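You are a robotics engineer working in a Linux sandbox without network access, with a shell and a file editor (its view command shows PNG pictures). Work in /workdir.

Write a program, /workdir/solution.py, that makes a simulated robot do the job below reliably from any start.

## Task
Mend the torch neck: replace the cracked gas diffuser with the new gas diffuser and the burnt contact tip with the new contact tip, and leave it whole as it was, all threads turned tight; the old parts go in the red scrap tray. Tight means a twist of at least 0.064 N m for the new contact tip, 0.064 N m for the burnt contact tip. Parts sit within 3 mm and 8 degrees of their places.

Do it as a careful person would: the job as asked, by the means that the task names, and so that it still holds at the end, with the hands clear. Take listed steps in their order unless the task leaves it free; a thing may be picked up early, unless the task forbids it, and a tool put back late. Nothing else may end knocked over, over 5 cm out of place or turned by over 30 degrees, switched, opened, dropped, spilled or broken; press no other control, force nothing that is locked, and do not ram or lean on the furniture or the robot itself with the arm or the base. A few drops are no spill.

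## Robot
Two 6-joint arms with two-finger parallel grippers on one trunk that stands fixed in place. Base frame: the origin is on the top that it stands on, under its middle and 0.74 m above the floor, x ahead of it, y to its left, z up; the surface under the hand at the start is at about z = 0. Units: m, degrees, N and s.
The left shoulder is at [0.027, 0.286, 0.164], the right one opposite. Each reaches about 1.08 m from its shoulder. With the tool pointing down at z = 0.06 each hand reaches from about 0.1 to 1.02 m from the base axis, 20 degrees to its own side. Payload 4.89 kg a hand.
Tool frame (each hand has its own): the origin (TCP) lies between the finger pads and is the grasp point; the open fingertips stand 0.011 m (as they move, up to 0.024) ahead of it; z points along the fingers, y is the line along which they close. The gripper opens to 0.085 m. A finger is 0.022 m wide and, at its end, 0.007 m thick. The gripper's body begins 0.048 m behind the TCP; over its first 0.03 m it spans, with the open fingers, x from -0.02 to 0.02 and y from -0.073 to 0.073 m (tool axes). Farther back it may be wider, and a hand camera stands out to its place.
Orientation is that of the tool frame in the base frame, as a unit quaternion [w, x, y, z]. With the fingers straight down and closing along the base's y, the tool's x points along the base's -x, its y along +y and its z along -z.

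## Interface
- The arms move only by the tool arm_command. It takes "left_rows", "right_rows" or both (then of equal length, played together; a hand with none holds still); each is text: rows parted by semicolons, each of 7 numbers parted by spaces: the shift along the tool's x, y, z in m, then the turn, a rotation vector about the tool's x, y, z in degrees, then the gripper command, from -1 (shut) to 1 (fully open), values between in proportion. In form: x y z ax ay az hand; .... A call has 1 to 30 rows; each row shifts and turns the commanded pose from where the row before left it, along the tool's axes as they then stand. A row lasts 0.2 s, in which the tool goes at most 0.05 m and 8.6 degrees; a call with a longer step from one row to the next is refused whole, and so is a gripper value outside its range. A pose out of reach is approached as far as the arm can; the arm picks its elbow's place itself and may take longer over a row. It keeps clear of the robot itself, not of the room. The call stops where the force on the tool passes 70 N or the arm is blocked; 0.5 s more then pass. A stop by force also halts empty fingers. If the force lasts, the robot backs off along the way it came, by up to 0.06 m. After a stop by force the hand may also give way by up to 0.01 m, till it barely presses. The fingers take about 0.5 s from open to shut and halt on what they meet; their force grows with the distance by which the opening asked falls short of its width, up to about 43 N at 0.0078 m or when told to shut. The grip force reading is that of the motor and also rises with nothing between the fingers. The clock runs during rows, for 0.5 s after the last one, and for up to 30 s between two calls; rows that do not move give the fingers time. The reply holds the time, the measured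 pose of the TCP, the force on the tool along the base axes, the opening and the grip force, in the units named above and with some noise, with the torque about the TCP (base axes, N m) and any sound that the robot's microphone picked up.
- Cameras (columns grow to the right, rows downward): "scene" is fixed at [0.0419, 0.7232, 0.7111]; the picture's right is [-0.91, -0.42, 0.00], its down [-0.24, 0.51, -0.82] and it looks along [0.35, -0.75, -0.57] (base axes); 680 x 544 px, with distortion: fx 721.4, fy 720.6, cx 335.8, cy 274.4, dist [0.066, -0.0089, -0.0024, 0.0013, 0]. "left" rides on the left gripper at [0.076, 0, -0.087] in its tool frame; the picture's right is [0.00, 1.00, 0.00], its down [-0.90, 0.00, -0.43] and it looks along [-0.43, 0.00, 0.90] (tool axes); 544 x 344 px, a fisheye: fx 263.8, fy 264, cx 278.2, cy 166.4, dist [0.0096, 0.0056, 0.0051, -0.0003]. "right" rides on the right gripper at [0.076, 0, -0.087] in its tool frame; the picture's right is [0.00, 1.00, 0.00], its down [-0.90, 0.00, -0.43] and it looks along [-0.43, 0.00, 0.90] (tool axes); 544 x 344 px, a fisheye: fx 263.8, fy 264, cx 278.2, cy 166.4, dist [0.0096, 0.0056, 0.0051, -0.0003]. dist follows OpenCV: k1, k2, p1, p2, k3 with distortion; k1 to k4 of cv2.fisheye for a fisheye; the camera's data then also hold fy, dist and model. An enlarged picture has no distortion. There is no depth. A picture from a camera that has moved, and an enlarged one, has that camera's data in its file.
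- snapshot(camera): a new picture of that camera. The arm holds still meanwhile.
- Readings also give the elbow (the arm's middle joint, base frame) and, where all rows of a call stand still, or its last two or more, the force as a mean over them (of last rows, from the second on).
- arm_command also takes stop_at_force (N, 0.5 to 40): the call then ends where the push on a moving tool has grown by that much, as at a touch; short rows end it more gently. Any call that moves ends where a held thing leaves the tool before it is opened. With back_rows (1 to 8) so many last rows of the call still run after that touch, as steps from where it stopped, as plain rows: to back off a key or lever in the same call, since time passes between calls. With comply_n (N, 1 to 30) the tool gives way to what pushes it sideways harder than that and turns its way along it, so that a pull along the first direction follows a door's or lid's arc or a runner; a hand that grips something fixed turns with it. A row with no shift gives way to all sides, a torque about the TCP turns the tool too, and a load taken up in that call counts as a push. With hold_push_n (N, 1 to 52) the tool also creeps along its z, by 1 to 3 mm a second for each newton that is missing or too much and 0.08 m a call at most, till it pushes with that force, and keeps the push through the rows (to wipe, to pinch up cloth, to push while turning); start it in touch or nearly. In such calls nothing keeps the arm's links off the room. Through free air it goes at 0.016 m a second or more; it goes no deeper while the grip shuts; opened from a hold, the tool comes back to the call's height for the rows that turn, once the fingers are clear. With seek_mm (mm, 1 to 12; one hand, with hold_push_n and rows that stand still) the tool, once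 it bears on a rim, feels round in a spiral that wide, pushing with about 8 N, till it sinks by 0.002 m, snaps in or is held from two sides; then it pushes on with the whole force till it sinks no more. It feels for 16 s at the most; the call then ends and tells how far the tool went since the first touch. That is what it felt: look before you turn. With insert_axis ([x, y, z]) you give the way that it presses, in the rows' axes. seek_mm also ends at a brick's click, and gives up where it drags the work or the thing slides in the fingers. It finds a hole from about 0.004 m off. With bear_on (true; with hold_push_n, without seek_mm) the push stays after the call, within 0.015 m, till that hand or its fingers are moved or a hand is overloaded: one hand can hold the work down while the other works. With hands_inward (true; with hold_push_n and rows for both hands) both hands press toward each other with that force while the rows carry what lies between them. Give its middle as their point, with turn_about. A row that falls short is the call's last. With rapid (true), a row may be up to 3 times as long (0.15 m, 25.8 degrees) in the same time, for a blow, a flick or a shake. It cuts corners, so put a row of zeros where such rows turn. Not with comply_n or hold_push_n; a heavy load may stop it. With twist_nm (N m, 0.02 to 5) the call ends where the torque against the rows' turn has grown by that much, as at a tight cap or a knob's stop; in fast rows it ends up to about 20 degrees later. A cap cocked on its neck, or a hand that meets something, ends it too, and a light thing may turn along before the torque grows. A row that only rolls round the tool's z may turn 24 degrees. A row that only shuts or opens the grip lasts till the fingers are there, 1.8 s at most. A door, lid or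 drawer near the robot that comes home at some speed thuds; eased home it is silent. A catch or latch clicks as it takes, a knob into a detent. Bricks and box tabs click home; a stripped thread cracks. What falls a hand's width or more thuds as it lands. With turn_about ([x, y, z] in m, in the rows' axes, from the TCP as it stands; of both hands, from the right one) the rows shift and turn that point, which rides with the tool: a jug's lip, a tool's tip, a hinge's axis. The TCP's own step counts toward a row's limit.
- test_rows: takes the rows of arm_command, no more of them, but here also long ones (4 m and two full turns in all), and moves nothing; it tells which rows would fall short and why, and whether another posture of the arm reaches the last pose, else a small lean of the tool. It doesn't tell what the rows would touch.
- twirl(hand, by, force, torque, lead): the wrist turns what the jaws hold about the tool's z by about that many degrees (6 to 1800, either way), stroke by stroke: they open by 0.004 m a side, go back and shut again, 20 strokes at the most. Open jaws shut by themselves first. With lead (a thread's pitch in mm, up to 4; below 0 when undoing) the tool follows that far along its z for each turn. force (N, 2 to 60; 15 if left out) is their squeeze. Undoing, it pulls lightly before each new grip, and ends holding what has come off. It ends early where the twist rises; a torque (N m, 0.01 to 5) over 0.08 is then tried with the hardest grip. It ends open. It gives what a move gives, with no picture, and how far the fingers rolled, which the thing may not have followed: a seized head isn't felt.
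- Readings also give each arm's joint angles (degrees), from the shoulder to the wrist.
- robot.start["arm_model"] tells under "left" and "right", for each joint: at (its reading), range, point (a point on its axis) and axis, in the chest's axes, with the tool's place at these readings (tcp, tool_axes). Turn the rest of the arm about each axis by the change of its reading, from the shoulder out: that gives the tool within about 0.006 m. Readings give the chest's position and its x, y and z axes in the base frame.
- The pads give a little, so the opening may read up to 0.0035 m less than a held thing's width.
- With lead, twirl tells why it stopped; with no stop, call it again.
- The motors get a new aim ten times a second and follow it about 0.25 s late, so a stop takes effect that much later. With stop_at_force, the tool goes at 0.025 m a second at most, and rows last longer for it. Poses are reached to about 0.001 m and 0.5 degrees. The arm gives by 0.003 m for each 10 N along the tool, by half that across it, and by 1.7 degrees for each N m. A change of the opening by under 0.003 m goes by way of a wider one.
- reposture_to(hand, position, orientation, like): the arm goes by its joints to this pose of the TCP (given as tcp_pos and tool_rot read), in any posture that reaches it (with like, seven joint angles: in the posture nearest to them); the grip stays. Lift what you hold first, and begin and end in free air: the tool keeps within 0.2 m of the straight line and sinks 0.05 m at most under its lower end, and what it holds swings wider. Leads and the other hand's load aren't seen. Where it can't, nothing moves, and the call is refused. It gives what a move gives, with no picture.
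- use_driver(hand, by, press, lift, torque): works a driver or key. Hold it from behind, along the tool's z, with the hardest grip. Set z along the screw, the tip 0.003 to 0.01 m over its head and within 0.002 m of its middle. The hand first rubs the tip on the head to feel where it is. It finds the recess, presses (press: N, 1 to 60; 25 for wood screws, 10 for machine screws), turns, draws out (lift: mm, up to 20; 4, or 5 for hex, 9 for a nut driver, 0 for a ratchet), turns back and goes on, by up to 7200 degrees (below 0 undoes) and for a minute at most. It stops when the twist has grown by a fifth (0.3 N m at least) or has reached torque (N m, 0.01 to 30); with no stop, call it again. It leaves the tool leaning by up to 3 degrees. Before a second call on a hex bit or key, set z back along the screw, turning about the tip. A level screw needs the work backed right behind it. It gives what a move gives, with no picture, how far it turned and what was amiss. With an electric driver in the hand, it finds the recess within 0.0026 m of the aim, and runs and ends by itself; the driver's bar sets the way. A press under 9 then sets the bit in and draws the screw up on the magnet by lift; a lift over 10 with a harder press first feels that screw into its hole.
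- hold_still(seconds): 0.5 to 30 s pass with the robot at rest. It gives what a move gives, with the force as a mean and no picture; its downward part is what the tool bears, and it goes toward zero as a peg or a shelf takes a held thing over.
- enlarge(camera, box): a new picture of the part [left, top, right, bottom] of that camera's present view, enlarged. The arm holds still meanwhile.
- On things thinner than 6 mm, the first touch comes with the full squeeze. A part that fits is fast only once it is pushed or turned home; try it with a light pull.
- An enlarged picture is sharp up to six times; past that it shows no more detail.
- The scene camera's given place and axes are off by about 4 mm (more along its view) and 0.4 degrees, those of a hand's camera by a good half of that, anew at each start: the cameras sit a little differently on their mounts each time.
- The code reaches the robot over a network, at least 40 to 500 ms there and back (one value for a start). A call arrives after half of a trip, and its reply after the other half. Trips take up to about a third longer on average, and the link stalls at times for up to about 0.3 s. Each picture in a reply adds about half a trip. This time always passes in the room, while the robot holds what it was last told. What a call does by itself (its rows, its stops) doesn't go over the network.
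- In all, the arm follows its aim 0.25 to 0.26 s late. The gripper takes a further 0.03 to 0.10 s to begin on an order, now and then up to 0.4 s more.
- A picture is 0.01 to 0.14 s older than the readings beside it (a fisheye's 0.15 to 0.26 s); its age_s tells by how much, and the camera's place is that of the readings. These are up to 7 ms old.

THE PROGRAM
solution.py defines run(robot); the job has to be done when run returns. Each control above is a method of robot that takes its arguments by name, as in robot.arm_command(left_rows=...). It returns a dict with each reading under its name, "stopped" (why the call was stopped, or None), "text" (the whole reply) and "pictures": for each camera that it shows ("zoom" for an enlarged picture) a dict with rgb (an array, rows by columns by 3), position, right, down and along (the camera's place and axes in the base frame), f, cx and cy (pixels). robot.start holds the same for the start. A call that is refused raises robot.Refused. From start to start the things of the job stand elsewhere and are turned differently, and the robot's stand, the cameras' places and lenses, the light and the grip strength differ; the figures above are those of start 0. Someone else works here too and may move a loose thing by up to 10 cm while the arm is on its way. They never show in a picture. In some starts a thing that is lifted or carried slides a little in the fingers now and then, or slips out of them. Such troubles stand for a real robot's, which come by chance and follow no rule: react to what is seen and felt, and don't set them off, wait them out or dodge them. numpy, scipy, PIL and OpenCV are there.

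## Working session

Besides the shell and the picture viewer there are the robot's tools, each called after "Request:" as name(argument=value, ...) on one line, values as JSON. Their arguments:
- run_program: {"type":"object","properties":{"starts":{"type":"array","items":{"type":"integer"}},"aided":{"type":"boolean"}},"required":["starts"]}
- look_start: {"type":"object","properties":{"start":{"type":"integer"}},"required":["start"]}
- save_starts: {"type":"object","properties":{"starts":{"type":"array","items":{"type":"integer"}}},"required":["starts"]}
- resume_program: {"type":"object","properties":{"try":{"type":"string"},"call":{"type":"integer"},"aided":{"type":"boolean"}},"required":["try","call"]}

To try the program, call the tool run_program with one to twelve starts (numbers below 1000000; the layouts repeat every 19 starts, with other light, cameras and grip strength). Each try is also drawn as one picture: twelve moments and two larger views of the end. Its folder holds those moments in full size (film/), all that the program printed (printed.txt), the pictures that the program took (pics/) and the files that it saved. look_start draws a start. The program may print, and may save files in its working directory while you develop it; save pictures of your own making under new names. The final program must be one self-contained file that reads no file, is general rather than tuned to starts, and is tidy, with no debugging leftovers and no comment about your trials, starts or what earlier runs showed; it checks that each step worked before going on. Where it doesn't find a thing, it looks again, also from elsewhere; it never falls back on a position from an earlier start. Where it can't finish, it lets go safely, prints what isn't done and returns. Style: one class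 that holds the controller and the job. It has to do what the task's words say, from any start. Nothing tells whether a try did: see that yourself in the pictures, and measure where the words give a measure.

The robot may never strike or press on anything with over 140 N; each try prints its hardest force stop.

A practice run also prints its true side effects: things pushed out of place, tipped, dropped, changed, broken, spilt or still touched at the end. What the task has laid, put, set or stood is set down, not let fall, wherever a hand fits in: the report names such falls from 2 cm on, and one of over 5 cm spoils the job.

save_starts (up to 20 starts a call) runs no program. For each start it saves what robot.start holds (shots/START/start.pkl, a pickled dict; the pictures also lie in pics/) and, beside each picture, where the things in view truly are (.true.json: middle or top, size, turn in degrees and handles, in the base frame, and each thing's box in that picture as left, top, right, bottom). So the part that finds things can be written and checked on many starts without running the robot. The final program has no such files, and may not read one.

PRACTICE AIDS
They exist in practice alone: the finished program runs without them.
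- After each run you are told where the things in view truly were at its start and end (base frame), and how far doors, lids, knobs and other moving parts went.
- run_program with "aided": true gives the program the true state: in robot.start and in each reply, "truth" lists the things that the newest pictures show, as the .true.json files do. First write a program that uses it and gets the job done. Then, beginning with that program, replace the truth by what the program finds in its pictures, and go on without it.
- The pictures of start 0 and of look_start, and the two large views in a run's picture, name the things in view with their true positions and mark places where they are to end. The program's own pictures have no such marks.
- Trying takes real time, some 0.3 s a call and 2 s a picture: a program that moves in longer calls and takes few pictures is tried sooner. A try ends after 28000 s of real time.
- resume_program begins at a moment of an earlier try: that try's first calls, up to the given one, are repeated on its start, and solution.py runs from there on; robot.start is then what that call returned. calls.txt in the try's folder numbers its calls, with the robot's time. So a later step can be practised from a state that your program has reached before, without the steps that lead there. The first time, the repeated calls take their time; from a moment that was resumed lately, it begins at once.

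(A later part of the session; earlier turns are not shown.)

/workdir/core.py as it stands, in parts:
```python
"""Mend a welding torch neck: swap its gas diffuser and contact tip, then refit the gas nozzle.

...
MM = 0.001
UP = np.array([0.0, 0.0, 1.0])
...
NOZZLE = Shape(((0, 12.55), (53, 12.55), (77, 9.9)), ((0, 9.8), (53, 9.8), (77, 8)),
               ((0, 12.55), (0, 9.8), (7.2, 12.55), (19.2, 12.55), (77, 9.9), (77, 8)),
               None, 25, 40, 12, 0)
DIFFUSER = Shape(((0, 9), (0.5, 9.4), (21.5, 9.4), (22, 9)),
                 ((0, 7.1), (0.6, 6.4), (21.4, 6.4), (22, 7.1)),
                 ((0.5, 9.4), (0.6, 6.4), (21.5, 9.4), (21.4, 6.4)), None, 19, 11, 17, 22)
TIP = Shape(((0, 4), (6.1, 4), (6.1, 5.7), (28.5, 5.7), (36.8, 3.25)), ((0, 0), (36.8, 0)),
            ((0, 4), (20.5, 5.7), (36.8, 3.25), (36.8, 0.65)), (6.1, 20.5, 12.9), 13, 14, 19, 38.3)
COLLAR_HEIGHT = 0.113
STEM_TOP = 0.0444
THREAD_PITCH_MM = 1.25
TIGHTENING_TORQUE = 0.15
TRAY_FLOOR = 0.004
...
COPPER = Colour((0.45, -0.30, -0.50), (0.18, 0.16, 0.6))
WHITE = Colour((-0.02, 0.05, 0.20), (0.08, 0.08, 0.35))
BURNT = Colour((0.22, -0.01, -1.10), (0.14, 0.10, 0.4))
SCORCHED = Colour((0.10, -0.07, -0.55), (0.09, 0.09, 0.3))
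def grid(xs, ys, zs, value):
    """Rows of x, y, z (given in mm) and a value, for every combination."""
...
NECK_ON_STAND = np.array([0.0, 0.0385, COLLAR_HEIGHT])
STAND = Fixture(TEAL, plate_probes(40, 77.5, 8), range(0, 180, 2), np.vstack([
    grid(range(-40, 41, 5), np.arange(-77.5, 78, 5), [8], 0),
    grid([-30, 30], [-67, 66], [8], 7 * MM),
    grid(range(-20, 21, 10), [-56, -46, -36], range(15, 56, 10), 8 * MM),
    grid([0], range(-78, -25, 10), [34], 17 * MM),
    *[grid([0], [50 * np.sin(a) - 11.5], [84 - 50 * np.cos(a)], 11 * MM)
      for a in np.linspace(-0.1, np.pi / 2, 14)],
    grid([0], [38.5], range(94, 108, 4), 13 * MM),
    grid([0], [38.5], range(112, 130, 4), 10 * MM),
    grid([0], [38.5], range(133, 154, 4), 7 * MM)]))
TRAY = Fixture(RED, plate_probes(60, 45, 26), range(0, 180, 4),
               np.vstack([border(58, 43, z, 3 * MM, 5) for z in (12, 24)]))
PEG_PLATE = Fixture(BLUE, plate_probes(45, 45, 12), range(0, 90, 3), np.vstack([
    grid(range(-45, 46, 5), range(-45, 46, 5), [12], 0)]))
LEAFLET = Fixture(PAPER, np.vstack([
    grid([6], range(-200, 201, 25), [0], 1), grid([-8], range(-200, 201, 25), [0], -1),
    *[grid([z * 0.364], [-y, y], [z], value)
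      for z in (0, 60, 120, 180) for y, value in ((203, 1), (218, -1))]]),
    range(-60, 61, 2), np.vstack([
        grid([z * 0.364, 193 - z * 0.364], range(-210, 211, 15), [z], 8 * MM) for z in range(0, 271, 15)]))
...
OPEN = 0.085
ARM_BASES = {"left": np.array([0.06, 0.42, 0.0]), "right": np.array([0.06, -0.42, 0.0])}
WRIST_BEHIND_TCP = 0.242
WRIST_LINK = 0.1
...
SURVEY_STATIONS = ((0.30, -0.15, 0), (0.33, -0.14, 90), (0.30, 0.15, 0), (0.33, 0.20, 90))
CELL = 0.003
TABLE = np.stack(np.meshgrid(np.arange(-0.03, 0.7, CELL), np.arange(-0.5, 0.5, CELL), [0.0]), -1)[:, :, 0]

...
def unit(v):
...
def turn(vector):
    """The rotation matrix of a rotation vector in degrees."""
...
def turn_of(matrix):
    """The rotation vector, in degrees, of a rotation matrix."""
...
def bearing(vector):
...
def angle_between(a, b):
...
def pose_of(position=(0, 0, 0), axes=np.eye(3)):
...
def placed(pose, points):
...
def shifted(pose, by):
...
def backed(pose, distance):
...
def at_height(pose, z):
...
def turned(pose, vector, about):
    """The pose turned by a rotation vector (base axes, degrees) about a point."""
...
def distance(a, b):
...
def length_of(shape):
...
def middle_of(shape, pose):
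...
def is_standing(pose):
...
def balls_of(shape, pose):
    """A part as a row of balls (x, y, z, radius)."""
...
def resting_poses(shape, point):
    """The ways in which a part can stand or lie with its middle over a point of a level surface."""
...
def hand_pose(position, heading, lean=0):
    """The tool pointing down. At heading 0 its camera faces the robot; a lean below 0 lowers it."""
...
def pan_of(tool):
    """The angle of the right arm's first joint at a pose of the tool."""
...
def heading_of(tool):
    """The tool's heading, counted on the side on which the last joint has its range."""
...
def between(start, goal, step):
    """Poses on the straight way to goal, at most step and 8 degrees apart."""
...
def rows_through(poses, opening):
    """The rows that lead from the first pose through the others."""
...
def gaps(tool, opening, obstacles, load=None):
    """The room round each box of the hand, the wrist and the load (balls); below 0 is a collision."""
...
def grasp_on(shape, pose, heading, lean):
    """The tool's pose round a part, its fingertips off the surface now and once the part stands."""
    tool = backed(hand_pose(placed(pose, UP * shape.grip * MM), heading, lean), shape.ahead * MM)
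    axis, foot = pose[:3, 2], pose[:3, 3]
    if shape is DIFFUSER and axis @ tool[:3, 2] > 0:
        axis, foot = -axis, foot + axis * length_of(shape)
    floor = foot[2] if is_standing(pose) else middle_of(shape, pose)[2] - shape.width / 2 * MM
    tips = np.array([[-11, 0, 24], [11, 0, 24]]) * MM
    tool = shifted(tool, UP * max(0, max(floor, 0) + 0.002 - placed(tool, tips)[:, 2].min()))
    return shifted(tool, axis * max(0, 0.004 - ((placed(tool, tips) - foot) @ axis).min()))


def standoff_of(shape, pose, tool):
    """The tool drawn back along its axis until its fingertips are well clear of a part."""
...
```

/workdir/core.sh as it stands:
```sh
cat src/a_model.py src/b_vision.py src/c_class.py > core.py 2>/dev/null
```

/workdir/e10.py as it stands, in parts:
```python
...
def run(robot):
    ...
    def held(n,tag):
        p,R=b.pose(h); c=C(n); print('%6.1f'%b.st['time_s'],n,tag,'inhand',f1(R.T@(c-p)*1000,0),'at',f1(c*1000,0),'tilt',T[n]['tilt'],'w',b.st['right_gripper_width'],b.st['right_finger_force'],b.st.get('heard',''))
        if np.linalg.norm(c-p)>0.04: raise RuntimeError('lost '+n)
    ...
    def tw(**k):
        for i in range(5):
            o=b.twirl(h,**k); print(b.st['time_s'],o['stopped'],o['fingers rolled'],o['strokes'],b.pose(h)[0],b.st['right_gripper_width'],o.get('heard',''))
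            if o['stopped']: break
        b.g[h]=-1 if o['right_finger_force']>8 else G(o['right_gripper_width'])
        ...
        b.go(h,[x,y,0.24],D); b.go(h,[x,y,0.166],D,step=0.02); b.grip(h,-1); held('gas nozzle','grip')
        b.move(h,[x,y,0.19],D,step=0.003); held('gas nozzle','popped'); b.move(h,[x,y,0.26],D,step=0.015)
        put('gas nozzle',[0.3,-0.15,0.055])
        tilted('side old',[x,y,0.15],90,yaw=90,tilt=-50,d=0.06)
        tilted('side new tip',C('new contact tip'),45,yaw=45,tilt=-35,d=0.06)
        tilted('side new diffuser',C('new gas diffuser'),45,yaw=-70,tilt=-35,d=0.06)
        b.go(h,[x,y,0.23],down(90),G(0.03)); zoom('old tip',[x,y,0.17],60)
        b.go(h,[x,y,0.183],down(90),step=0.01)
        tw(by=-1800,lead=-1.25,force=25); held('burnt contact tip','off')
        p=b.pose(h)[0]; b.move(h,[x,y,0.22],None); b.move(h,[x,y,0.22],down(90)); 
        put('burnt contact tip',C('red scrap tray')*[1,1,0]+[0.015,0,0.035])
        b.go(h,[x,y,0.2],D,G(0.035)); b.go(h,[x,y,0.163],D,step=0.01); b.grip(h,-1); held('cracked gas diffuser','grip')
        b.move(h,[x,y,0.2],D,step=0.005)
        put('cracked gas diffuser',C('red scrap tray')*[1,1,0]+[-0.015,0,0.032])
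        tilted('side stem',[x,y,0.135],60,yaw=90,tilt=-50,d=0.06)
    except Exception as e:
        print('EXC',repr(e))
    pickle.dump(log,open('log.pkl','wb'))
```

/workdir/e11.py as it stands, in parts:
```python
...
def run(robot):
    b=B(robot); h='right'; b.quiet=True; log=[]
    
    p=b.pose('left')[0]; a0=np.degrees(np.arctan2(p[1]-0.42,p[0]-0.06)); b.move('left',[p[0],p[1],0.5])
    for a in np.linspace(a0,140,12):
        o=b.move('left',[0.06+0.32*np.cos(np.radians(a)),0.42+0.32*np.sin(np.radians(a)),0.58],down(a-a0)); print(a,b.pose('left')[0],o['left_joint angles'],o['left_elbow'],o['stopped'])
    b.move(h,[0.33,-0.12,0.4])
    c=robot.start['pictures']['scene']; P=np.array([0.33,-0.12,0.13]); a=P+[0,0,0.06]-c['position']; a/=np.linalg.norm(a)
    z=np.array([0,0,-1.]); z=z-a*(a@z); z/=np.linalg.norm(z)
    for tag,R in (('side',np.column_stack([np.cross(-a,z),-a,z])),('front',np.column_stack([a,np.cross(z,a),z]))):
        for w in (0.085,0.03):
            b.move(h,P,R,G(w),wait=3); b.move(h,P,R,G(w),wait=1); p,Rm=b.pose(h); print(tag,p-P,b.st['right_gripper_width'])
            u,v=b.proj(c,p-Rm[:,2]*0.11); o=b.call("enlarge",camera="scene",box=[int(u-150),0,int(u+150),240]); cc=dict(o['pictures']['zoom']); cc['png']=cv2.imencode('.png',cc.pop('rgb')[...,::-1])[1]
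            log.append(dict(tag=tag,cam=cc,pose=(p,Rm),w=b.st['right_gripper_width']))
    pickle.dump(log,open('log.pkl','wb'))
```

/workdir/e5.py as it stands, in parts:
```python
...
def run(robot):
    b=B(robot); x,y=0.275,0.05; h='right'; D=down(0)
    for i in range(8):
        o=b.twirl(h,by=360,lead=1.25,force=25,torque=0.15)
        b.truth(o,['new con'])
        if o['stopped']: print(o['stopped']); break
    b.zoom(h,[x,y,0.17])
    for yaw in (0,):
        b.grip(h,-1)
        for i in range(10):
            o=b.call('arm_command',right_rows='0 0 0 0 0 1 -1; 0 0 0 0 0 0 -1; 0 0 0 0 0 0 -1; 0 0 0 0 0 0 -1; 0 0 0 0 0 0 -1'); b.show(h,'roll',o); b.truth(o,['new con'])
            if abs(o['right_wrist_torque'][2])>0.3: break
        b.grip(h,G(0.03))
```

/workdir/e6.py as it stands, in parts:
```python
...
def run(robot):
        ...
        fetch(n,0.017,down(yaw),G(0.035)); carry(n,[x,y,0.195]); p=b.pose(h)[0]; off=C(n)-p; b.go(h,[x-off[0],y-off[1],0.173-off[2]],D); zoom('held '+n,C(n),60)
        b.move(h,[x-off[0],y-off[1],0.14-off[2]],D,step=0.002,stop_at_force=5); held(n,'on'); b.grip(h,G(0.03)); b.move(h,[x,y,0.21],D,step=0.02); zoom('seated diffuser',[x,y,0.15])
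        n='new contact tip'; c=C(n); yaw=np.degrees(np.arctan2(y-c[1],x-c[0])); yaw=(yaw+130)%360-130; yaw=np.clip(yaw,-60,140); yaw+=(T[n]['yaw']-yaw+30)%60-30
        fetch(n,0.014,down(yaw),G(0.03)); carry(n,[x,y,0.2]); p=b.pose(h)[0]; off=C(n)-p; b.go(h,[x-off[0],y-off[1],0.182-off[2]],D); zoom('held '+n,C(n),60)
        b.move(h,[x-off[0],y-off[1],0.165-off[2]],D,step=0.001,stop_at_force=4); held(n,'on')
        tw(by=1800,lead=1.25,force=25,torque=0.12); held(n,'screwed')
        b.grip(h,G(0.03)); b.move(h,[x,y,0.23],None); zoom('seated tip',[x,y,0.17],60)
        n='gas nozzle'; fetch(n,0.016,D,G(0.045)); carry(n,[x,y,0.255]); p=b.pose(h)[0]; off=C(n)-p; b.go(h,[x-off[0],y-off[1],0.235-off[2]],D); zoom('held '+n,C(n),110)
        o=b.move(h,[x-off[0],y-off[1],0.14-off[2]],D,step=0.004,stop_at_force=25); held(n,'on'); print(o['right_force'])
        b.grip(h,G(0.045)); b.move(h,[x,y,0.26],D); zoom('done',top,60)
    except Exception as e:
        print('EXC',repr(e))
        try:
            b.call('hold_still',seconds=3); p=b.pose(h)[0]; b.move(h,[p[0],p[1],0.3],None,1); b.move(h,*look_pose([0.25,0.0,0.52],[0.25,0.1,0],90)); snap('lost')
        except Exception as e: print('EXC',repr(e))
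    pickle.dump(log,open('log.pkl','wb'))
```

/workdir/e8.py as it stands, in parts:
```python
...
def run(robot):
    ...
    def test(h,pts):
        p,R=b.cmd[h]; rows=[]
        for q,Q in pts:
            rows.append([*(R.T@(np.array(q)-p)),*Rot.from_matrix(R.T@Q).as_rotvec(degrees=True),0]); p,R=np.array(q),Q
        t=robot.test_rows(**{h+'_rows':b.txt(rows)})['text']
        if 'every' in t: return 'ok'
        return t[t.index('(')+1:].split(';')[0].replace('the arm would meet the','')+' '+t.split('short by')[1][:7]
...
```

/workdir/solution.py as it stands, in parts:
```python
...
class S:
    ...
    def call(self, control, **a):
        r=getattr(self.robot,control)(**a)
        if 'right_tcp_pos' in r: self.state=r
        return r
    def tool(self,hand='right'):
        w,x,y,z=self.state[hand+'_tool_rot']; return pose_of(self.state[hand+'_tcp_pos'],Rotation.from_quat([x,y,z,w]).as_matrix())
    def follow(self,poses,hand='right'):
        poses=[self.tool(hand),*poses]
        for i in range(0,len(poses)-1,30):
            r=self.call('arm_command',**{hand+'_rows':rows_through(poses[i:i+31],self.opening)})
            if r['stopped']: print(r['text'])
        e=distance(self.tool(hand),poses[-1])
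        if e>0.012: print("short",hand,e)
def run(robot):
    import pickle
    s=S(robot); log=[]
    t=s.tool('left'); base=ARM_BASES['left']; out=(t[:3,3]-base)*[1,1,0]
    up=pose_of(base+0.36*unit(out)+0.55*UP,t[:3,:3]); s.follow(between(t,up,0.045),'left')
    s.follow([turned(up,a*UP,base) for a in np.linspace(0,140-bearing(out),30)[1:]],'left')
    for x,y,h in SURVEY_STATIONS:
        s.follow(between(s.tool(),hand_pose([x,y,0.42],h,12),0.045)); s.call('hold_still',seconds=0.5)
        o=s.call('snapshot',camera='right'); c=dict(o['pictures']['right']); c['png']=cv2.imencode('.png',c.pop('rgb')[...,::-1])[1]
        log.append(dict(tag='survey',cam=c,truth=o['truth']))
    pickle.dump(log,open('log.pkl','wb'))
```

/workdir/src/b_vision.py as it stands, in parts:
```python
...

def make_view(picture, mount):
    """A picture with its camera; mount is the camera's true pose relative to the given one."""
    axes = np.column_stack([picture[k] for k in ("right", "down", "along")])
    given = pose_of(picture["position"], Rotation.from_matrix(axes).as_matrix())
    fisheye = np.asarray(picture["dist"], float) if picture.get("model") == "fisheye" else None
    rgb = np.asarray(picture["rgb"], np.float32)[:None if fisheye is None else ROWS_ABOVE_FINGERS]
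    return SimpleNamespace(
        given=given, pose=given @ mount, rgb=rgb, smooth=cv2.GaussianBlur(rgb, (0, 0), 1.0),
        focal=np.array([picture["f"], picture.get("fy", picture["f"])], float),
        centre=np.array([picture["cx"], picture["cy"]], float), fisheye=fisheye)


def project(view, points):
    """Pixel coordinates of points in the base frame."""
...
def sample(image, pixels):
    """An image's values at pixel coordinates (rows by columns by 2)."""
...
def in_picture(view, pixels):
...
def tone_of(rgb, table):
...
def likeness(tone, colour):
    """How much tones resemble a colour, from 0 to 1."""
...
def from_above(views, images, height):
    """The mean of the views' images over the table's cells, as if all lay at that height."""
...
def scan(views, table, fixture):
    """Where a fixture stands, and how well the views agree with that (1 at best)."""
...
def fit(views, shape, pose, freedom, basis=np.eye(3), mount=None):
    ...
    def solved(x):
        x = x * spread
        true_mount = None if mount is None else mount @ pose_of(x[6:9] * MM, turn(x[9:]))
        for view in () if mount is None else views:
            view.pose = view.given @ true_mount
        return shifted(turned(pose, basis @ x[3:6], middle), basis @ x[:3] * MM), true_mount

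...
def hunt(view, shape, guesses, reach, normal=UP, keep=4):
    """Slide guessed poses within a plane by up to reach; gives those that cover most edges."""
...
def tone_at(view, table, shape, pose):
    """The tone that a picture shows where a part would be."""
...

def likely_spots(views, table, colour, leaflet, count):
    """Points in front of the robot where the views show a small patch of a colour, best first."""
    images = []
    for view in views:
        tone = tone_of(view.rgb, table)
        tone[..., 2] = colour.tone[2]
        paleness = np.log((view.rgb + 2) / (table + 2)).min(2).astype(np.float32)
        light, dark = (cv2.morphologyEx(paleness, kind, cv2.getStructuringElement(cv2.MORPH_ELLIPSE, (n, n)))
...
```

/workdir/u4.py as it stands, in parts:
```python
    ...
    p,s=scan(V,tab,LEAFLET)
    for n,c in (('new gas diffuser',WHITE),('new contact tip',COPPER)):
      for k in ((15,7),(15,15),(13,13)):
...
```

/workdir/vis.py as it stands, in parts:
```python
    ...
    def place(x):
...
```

View /workdir/pics/a.png

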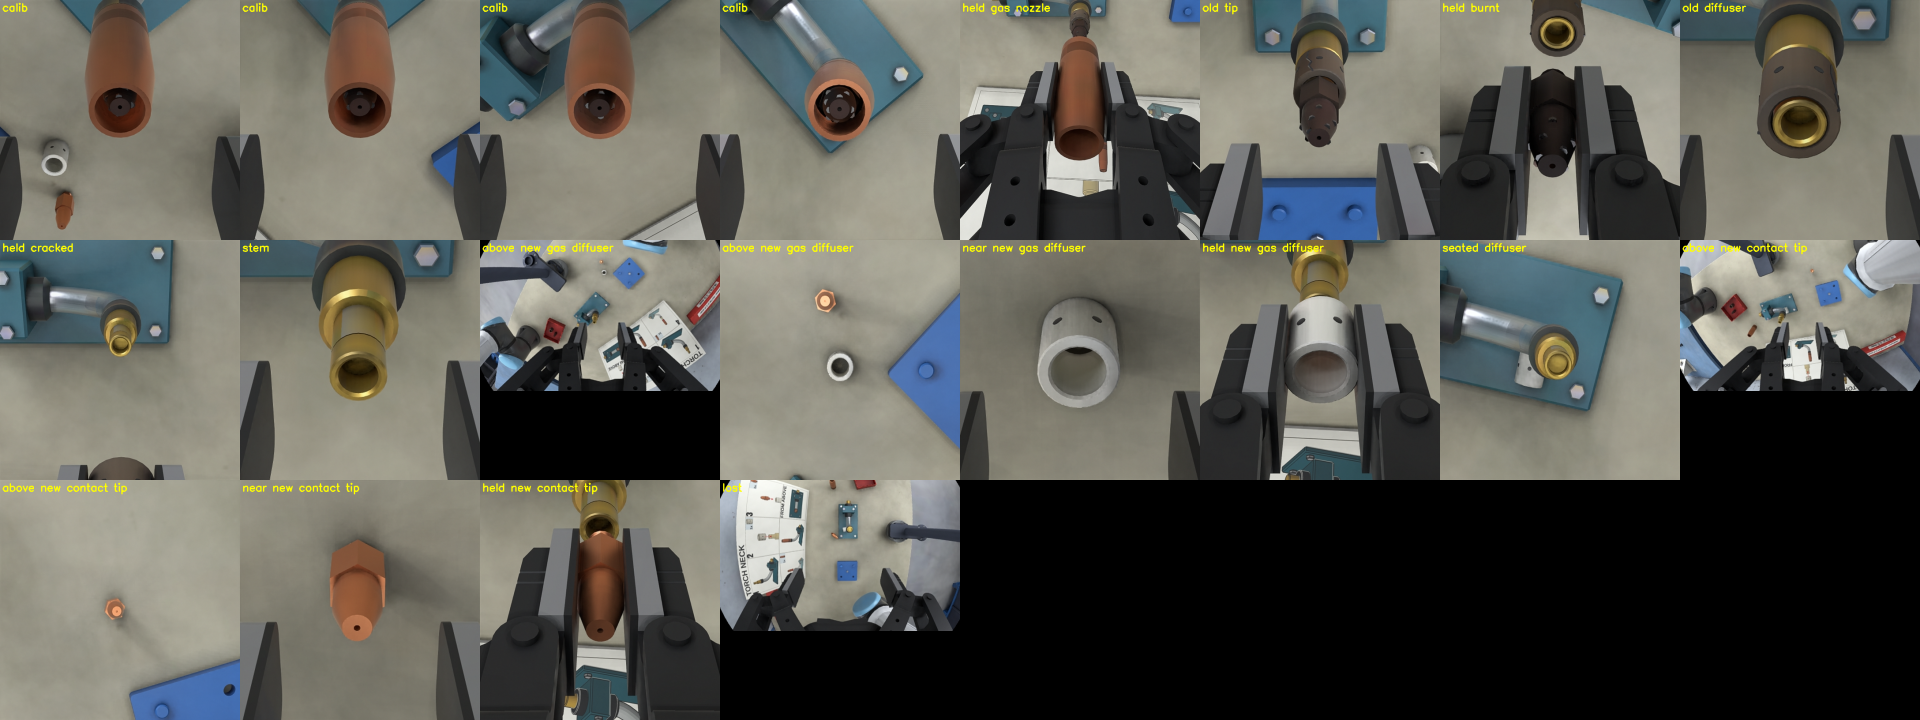

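```bash
cd /workdir && python3 - <<'E'
s=open('src/a_model.py').read()
s=s.replace('''    grid([0], [38.5], range(94, 108, 4), 13 * MM),
    grid([0], [38.5], range(112, 130, 4), 10 * MM),
    grid([0], [38.5], range(133, 154, 4), 7 * MM)]))
''','''    grid([0], [38.5], range(94, 108, 4), 13 * MM),
    grid([0], [38.5], range(112, 125, 4), 10 * MM)]))
STEM = grid([0], [38.5], range(128, 153, 4), 8 * MM)
''')
s=s.replace('''WRIST_BEHIND_TCP''','''TRUNK = np.vstack([grid([0], [0], range(0, 600, 30), 0.06), grid([60], [-420, 420], [0, 60, 120], 0.1)])
WRIST_BEHIND_TCP''',1)
s=s.replace('''CELL = 0.003
''','''CALIBRATION_VIEWS = ((140, 0, 0.045), (50, 22, 0.07), (50, -30, 0.06), (-40, 0, 0.045))
NUDGES = np.array([(0, 0, 0)] + [(r * np.cos(a), r * np.sin(a), 0) for r, count in ((1.1, 6), (2.2, 10))
                                 for a in np.arange(count) * 2 * np.pi / count]) * MM
CLEARANCE = 0.012
LEAST_SUPPORT = 0.36
CELL = 0.003
''')
s+='''

def skew_of(hold):
    """The angle between the tool's axis and that of a part, given in the tool's frame."""
    return angle_between(-UP, hold[:3, 2])


def head_up(shape, pose, tool):
    """The same place of a part; the diffuser, alike at both ends, with its top toward the tool."""
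    if shape is DIFFUSER and pose[:3, 2] @ tool[:3, 2] > 0:
        return pose @ pose_of(UP * length_of(shape), turn([180, 0, 0]))
    return pose


def lies_within(pose, half_x, half_y, point):
    """Whether a point is over a rectangle in the frame of a pose."""
    return bool(np.all(np.abs(placed(np.linalg.inv(pose), point)[:2]) < [half_x, half_y]))
'''
s=s.replace('''    axis, foot = pose[:3, 2], pose[:3, 3]
    if shape is DIFFUSER and axis @ tool[:3, 2] > 0:
        axis, foot = -axis, foot + axis * length_of(shape)
''','''    axis, foot = head_up(shape, pose, tool)[:3, 2:].T
''')
s=s.replace("None, 19, 11, 17, 22)","None, 19, 11, 18, 22)")
open('src/a_model.py','w').write(s)

s=open('src/b_vision.py').read()
s=s.replace('''def make_view(picture, mount):
    """A picture with its camera; mount is the camera's true pose relative to the given one."""
    axes = np.column_stack([picture[k] for k in ("right", "down", "along")])
    given = pose_of(picture["position"], Rotation.from_matrix(axes).as_matrix())
''','''def camera_of(picture):
    axes = np.column_stack([picture[k] for k in ("right", "down", "along")])
    return pose_of(picture["position"], Rotation.from_matrix(axes).as_matrix())


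def make_view(picture, camera, mount):
    """A picture with its geometry; mount is the camera's true pose relative to the nominal one."""
    aim = np.linalg.inv(camera) @ camera_of(picture)
''')
s=s.replace("given=given, pose=given @ mount, rgb=rgb, smooth=cv2.GaussianBlur(rgb, (0, 0), 1.0),","camera=camera, aim=aim, pose=camera @ mount @ aim, rgb=rgb, smooth=cv2.GaussianBlur(rgb, (0, 0), 1.0),")
s=s.replace("view.pose = view.given @ true_mount","view.pose = view.camera @ true_mount @ view.aim")
i=s.index('def likely_spots')
s=s[:i]+'''def likely_spots(views, table, part, leaflet, count):
    """Points over the table where the views show a patch of a part's size and hue, best first."""
    size = part.shape.width * 0.4
    disc = cv2.getStructuringElement(cv2.MORPH_ELLIPSE, (2 * int(size) + 1,) * 2)
    images = []
    for view in views:
        tone = tone_of(view.rgb, table)
        tone[..., 2] = part.colour.tone[2]
        paleness = np.log((view.rgb + 2) / (table + 2)).min(2).astype(np.float32)
        light, dark = (cv2.morphologyEx(paleness, kind, disc) for kind in (cv2.MORPH_TOPHAT, cv2.MORPH_BLACKHAT))
        patch = likeness(tone, part.colour) * np.clip(np.maximum(light, dark) / 0.15 - 0.3, 0, 1)
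        near, far = (cv2.GaussianBlur(patch, (0, 0), k * size) for k in (0.4, 1.0))
        images.append(np.sqrt(np.maximum(near - far, 0)))
        if leaflet is not None:
            corners = project(view, placed(leaflet, LEAFLET.body[:, :3] - [0.006, 0, 0]))
            cv2.fillConvexPoly(images[-1], cv2.convexHull(np.rint(corners).astype(np.int32)), 0)
    plan = from_above(views, images, 0.018)
    for x, y, _, radius in TRUNK[TRUNK[:, 2] == 0]:
        plan[np.linalg.norm(TABLE - [x, y, 0], axis=2) < radius + 0.01] = 0
    if leaflet is not None:
        plan[placed(np.linalg.inv(leaflet), TABLE)[..., 0] > 0.05] *= 0.5
    rows, columns = np.nonzero((plan == cv2.dilate(plan, np.ones((13, 13)))) & (plan > 0.2))
    best = np.argsort(-plan[rows, columns])[:count]
    return list(TABLE[rows[best], columns[best]])
'''
open('src/b_vision.py','w').write(s)
E
cat > src/c_class.py <<'E'


# ---------------------------------------------------------------------- the controller and the job

class TorchMender:
    """Drives the robot through the repair. A step that fails raises RuntimeError and is taken up again."""

    def __init__(self, robot):
        self.robot, self.state = robot, robot.start
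        self.opening = OPEN
        self.held = self.hold = None
        picture = robot.start["pictures"]["right"]
        self.picture_size = np.array(picture["rgb"].shape[1::-1])
        self.camera = np.linalg.inv(self.tool()) @ camera_of(picture)
        self.mount = np.eye(4)
        self.lens = make_view(picture, camera_of(picture), self.mount)
        self.surveys = 0
        self.table = self.stand = self.tray = self.peg_plate = self.leaflet = self.collar = None
        self.parts = [SimpleNamespace(name=name, shape=shape, colour=colour, pose=None) for name, shape, colour in (
            ("gas nozzle", NOZZLE, COPPER),
            ("burnt contact tip", TIP, BURNT), ("cracked gas diffuser", DIFFUSER, SCORCHED),
            ("new contact tip", TIP, COPPER), ("new gas diffuser", DIFFUSER, WHITE))]
        self.nozzle, self.old_tip, self.old_diffuser, self.new_tip, self.new_diffuser = self.parts

    # Moving

    def call(self, control, **arguments):
        reply = getattr(self.robot, control)(**arguments)
        if "right_tcp_pos" in reply:
            self.state = reply
        return reply

    def tool(self, hand="right"):
        w, x, y, z = self.state[hand + "_tool_rot"]
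        return pose_of(self.state[hand + "_tcp_pos"], Rotation.from_quat([x, y, z, w]).as_matrix())

    def follow(self, poses, hand="right", **options):
        """Lead a tool through poses; gives the reason if the robot stopped on the way."""
        poses = [self.tool(hand), *poses]
        for first in range(0, len(poses) - 1, 30):
            rows = rows_through(poses[first:first + 31], self.opening)
            stopped = self.call("arm_command", **{hand + "_rows": rows}, **options)["stopped"]
            self.check_hold()
            if stopped:
                return stopped
        return None

    def check_hold(self):
        if self.held and self.state["right_gripper_width"] < (self.held.shape.width - 4) * MM:
            name, self.held = self.held.name, None
            raise RuntimeError(f"the {name} slipped out of the fingers")

    def move(self, goal, step=0.045):
        stopped = self.follow(between(self.tool(), goal, step))
        if stopped or distance(self.tool(), goal) > 0.012:
            raise RuntimeError(stopped or "the arm fell short of its aim")

    def settle(self, goal):
        """Go to a pose near by, and correct what the arm misses it by."""
        for _ in range(6):
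            error = distance(self.tool(), goal)
            if error < 0.35 * MM and np.linalg.norm(turn_of(self.tool()[:3, :3].T @ goal[:3, :3])) < 0.5:
                return
            self.move(goal, max(error, 0.2 * MM) / 4.5)

    def press(self, goal, force, step=0.002):
        """Go toward a pose until the push has grown by force; tells whether it did."""
        return bool(self.follow(between(self.tool(), goal, step), stop_at_force=force))

    def set_fingers(self, opening):
        self.opening = opening
        self.follow([self.tool()])

    def park_left_arm(self):
        """Swing the left arm back, out of the right one's way."""
        tool, base = self.tool("left"), ARM_BASES["left"]
        outward = unit((tool[:3, 3] - base) * [1, 1, 0])
        raised = pose_of(base + 0.36 * outward + 0.55 * UP, tool[:3, :3])
        arc = [turned(raised, a * UP, base) for a in np.linspace(0, 140 - bearing(outward), 30)[1:]]
        if self.follow(between(tool, raised, 0.045), "left") or self.follow(arc, "left"):
            raise RuntimeError("the left arm was stopped")

    # Planning

    def obstacles(self, reaching_for=None):
        """All that the hand keeps off, as balls, but for the part that it reaches for."""
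        on_torch = reaching_for is not None and self.is_on_torch(reaching_for)
        bodies = [(self.stand, STAND.body), (None if on_torch else self.stand, STEM), (self.tray, TRAY.body),
                  (self.peg_plate, PEG_PLATE.body), (self.leaflet, LEAFLET.body)]
        fixtures = [np.column_stack([placed(pose, body[:, :3]), body[:, 3]])
                    for pose, body in bodies if pose is not None]
        parts = [balls_of(part.shape, part.pose) for part in self.parts if part.pose is not None
                 and part is not reaching_for and not (on_torch and self.is_on_torch(part))]
        return np.vstack([TRUNK, *fixtures, *parts])

    def room(self, tool, obstacles, opening=None):
        load = balls_of(self.held.shape, tool @ self.hold) if self.held else None
        return gaps(tool, opening or self.state["right_gripper_width"], obstacles, load)

    def is_clear(self, way, obstacles):
        """Whether a way keeps its distance, or next to its ends at least as much as they have."""
        stops = [self.tool(), *way]
        needs = [np.minimum(self.room(stop, obstacles), CLEARANCE) for stop in stops]
        return (all(need.min() == CLEARANCE for need in needs[1:-1]) and all(
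            np.all(self.room(pose, obstacles) > np.minimum(needs[k], needs[k + 1]) - 1.5 * MM)
            for k in range(len(way)) for pose in between(stops[k], stops[k + 1], 0.015)))

    def can_reach(self, way):
        poses = [self.tool()]
        for goal in way:
            leg = between(poses[-1], goal, 0.05)
            poses += leg[::-(len(leg) // 5 + 1)][::-1]
        return "every row is in reach" in self.call("test_rows", right_rows=rows_through(poses, self.opening))["text"]

    def route(self, goal, *beyond):
        """Stops on a clear way to goal, from where the poses beyond are in reach too; or None."""
        start, obstacles = self.tool(), self.obstacles()
        ways = [[goal]]
        for z in (0.12, 0.2, 0.28, 0.36):
            up, over = (at_height(pose, max(z, pose[2, 3])) for pose in (start, goal))
            ways.append([up, over, goal])
        lowest = next((way for way in ways if self.is_clear(way, obstacles)), None)
        if lowest is None or self.can_reach([*lowest, *beyond]):
            return lowest
        up, over = (at_height(pose, max(0.3, pose[2, 3])) for pose in (start, goal))
        midway = hand_pose([0.27, np.clip((up[1, 3] + over[1, 3]) / 2, -0.12, 0.25), 0.3], heading_of(over))
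        detour = [up, midway, over, goal]
        return detour if self.is_clear(detour, obstacles) and self.can_reach([*detour, *beyond]) else None

    def approach(self, options):
        """Go to the first pose of the first option (a list of poses) that can be run through."""
        refused = []
        for poses in options:
            wrist = backed(poses[-1], WRIST_BEHIND_TCP)
            if sum(distance(wrist, other) < 0.04 for other in refused) >= 3:
                continue
            way = self.route(*poses)
            if way:
                for stop in way:
                    if not np.allclose(stop, self.tool(), atol=0.002):
                        self.move(stop)
                return poses
            refused.append(wrist)
        raise RuntimeError("there is no clear way within reach")

    def ranked(self, options, obstacles, opening=None, sighted=None):
        """Options (a cost and its poses) that touch nothing, the roomiest and handiest first."""
        scored = []
        for cost, poses in options:
            room = np.min([self.room(pose, obstacles, opening) for pose in poses], 0)[:9]
            tool = poses[-1]
            if room.min() < 0 or abs(heading_of(tool) - pan_of(tool)) > 168:
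                continue
            wrist = backed(tool, WRIST_BEHIND_TCP)[:2, 3]
            cost += (np.maximum(1 - room / 0.015, 0).sum() + abs(heading_of(tool) - heading_of(self.tool())) / 200
                     + 30 * max(0, 0.33 - np.linalg.norm(wrist - ARM_BASES["right"][:2])))
            if sighted is not None:
                line = np.linspace(sighted, (poses[0] @ self.camera)[:3, 3], 30)[2:]
                cost += 200 * max(0, 0.015 - (cdist(line, obstacles[:, :3]) - obstacles[:, 3]).min())
            scored.append((cost, poses))
        return [poses for _, poses in sorted(scored, key=lambda item: item[0])]

    def surface_under(self, point):
        """The point below another on the table, a plate or the tray's floor."""
        height = max([0] + [z for pose, half_x, half_y, z in (
            (self.stand, 0.04, 0.0775, 0.008), (self.peg_plate, 0.045, 0.045, 0.012),
            (self.tray, 0.055, 0.04, TRAY_FLOOR)) if pose is not None and lies_within(pose, half_x, half_y, point)])
        return np.array([*point[:2], height + self.collar[2] - COLLAR_HEIGHT])

    def free_spots(self):
        """Points of the bare table with much room round them, best first."""
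        spots = grid(range(140, 381, 20), range(-200, 301, 20), [0], 0)[:, :3]
        obstacles = self.obstacles()
        parts = np.array([part.pose[:2, 3] for part in self.parts if part.pose is not None] + [self.collar[:2]])
        room = (cdist(spots[:, :2], obstacles[:, :2]) - obstacles[:, 3]).min(1)
        worth = (np.minimum(room, 0.075) + np.minimum(cdist(spots[:, :2], parts).min(1), 0.11)
                 - 0.05 * np.linalg.norm(spots - self.tool()[:3, 3], axis=1) - 0.2 * np.maximum(0.2 - spots[:, 0], 0))
        chosen = []
        for k in np.argsort(-worth):
            if room[k] > 0.03 and all(np.linalg.norm(spots[k] - other) > 0.045 for other in chosen):
                chosen.append(self.surface_under(spots[k]))
        return chosen[:4]

    # Seeing

    def picture(self, point=None, radius=None):
        """A view from the hand's camera: all of it, or enlarged on a ball round a point."""
        self.call("hold_still", seconds=0.5)
        camera = self.tool() @ self.camera
        if point is None:
            return make_view(self.call("snapshot", camera="right")["pictures"]["right"], camera, self.mount)
        self.lens.pose = camera @ self.mount
        half = np.clip(radius / np.linalg.norm(point - camera[:3, 3]) * self.lens.focal[0], 45, 150)
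        centre = np.clip(project(self.lens, point), half + 1, self.picture_size - half - 1)
        box = [int(v) for v in (*(centre - half), *(centre + half))]
        return make_view(self.call("enlarge", camera="right", box=box)["pictures"]["zoom"], camera, self.mount)

    def overlook(self, point, height=0.33):
        """Bring the camera over a point, which it then sees clear of the fingers."""
        offset = self.camera[:3, 3] + [-0.16 * height, 0, height]
        options = [(abs(lean) / 15, [hand_pose(point, heading, lean) @ pose_of(-offset)])
                   for heading in range(-90, 211, 30) for lean in (0, -15, 15)]
        self.approach(self.ranked(options, self.obstacles(), sighted=point + 0.05 * UP))

    def survey(self):
        """Look over the table, each time from other places, and find the larger things anew."""
        aside = (0, 1, -1)[self.surveys % 3]
        self.surveys += 1
        views = []
        for x, y, heading in SURVEY_STATIONS:
            self.approach([[hand_pose([x + 0.03 * k, y + 0.05 * k, 0.42], heading + 25 * k, 12)]
                           for k in (aside, 0.5, 0)])
            views.append(self.picture())
        seen = [(view, project(view, TABLE[70:260:4, 40:120:4])) for view in views]
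        self.table = np.median(np.vstack([sample(v.rgb, pixels)[in_picture(v, pixels)] for v, pixels in seen]), 0)
        self.tray, self.peg_plate, self.leaflet = (self.spot(views, f) for f in (TRAY, PEG_PLATE, LEAFLET))
        return views

    def spot(self, views, fixture):
        pose, score = scan(views, self.table, fixture)
        return pose if score > 0.3 else None

    def match(self, view, part, guesses, reach, freedom, basis=np.eye(3), normal=UP):
        """A part's pose in a view, near one of the guesses; None if it doesn't show there."""
        best = max((fit([view], part.shape, pose, freedom, basis)
                    for pose in hunt(view, part.shape, guesses, reach, normal)), key=lambda found: found.support)
        tone = tone_at(view, self.table, part.shape, best.pose)
        colour = max((COPPER, WHITE, BURNT, SCORCHED), key=lambda c: likeness(tone, c))
        is_worn = part.colour in (BURNT, SCORCHED)
        fits_colour = colour in (BURNT, SCORCHED) if is_worn else colour is part.colour
        return best.pose if best.support > LEAST_SUPPORT and fits_colour else None

    def sight_resting(self, part, point, reach):
        """Look for a loose part, standing or lying, within reach of a point."""
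        guesses = resting_poses(part.shape, self.surface_under(point))
        view = self.picture(middle_of(part.shape, guesses[0]), reach + 0.6 * length_of(part.shape))
        return self.match(view, part, guesses, reach, (3, 3, 0.1, 0.001, 0.001, 8))

    def sight_on_torch(self, part):
        """Look from the side whether a part sits on the torch, at home or higher."""
        home = self.home_of(part)
        middle = middle_of(part.shape, home)
        guesses = [shifted(home @ pose_of(axes=turn(a * UP)), z * UP)
                   for a in range(0, 60, 12 if part.shape.hexagon else 60) for z in (0, 0.012)]
        for heading in (60, 0):
            tool = backed(hand_pose(middle, heading, -25), 0.04 + 0.8 * length_of(part.shape))
            self.approach([[turned(tool, a * UP, middle)] for a in (0, 30, -30, 60)])
            view = self.picture(middle + 0.005 * UP, 0.02 + 0.5 * length_of(part.shape))
            normal = unit((view.pose[:3, 3] - middle) * [1, 1, 0])
            pose = self.match(view, part, guesses, 0.012, (0.03, 0.03, 3, 0.001, 0.001, 8), normal=normal)
            if pose is not None and np.linalg.norm(pose[:2, 3] - self.collar[:2]) < 0.003:
                return pose
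        return None

    def sight_in_hand(self):
        """See how the held part sits in the fingers by now; tells whether it showed."""
        part, tool = self.held, self.tool()
        known = tool @ self.hold
        grip = placed(known, UP * part.shape.grip * MM)
        view = self.picture(middle_of(part.shape, known), 0.012 + 0.55 * length_of(part.shape))
        guesses = [turned(known, a * tool[:3, 1], grip) for a in range(-24, 25, 4)]
        basis, across = tool[:3, :3], tool[:3, 0]
        pose = self.match(view, part, guesses, 0.012, (1, 0.5, 3, 0.001, 4, 0.001), basis, across)
        if pose is not None and angle_between(pose[:3, 2], known[:3, 2]) < 2.5:
            straight = shifted(known, middle_of(part.shape, pose) - middle_of(part.shape, known))
            pose = fit([view], part.shape, straight, (1, 0.5, 3, 0.001, 0.001, 0.001), basis).pose
        if pose is not None:
            self.hold = np.linalg.inv(tool) @ pose
        return pose is not None

    def find(self, part, views=None):
        """Search for a part whose place isn't known: on the torch, then all over the table."""
        if views is None:
            part.pose = self.sight_on_torch(part)
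        for _ in range(3):
            if part.pose is not None:
                return
            spots = likely_spots(views or self.survey(), self.table, part, self.leaflet, 5)
            views = None
            for point in spots:
                self.overlook(point)
                part.pose = self.sight_resting(part, point, 0.01 + 0.4 * length_of(part.shape))
                if part.pose is not None:
                    return
        raise RuntimeError(f"the {part.name} is nowhere to be seen")

    def find_tray(self):
        if self.tray is not None:
            self.overlook(self.tray[:3, 3])
            self.tray = self.spot([self.picture()], TRAY)
        if self.tray is None:
            self.survey()
        if self.tray is None:
            raise RuntimeError("the scrap tray is nowhere to be seen")

    def find_torch(self, views):
        """Find the stand, and the end of it over which the nozzle is."""
        stand = self.spot(views, STAND)
        if stand is None:
            raise RuntimeError("the torch is nowhere to be seen")
        ends = [stand, stand @ pose_of(axes=turn(180 * UP))]
        necks = [pose_of(placed(end, NECK_ON_STAND)) for end in ends]
        centre = stand[:3, 3] + 0.15 * UP
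        self.overlook(centre, 0.27)
        pose = self.match(self.picture(centre, 0.08), self.nozzle, necks, 0.015, (3, 3, 0.1, 0.001, 0.001, 0.001))
        if pose is None:
            raise RuntimeError("the gas nozzle doesn't show on the torch")
        self.stand = ends[int(distance(pose, necks[1]) < distance(pose, necks[0]))]
        self.nozzle.pose = pose

    def calibrate(self):
        """See the nozzle from all round, which gives both the torch's axis and the camera's mount."""
        guess, upright = self.nozzle.pose, (3, 3, 5, 0.001, 0.001, 0.001)
        top = placed(guess, UP * length_of(NOZZLE))
        views, rows, shifts = [], [0.1 * np.eye(6)], [np.zeros(6)]
        for heading, lean, away in CALIBRATION_VIEWS:
            self.approach([[backed(hand_pose(top, heading + a, lean), away)] for a in (0, 25, -25)])
            view = self.picture(top - 0.015 * UP, 0.036)
            pose = self.match(view, self.nozzle, [backed(guess, z) for z in (-0.008, 0, 0.008)], 0.015, upright)
            if pose is not None:
                views.append(view)
                rows.append(np.hstack([np.eye(3), -view.pose[:3, :3] @ view.aim[:3, :3].T]))
                shifts.append(pose[:3, 3] - guess[:3, 3])
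        if len(views) < 3:
            raise RuntimeError("the gas nozzle doesn't show well enough to measure it")
        shift = np.linalg.lstsq(np.vstack(rows), np.concatenate(shifts), rcond=None)[0]
        found = fit(views, NOZZLE, shifted(guess, shift[:3]), upright, mount=self.mount @ pose_of(shift[3:]))
        if found.support < LEAST_SUPPORT:
            raise RuntimeError("the views of the gas nozzle don't agree")
        self.mount, self.collar = found.mount, found.pose[:3, 3]
        self.stand = shifted(self.stand, self.collar - placed(self.stand, NECK_ON_STAND))
        for part in (self.nozzle, self.old_tip, self.old_diffuser):
            part.pose = self.home_of(part)

    # Handling

    def home_of(self, part):
        return pose_of(self.collar + UP * part.shape.seat * MM, self.stand[:3, :3])

    def is_on_torch(self, part):
        return (part.pose is not None and part.pose[2, 3] > COLLAR_HEIGHT / 2
                and np.linalg.norm(part.pose[:2, 3] - self.collar[:2]) < 0.005)

    def is_in_tray(self, part):
        return (part.pose is not None and not self.is_on_torch(part)
                and lies_within(self.tray, 0.052, 0.037, middle_of(part.shape, part.pose)))

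    def torch_top(self):
        """The height over the collar of the highest thing on the torch."""
        return max([STEM_TOP] + [part.pose[2, 3] + length_of(part.shape) - self.collar[2]
                                 for part in self.parts if self.is_on_torch(part)])

    def foot_height(self):
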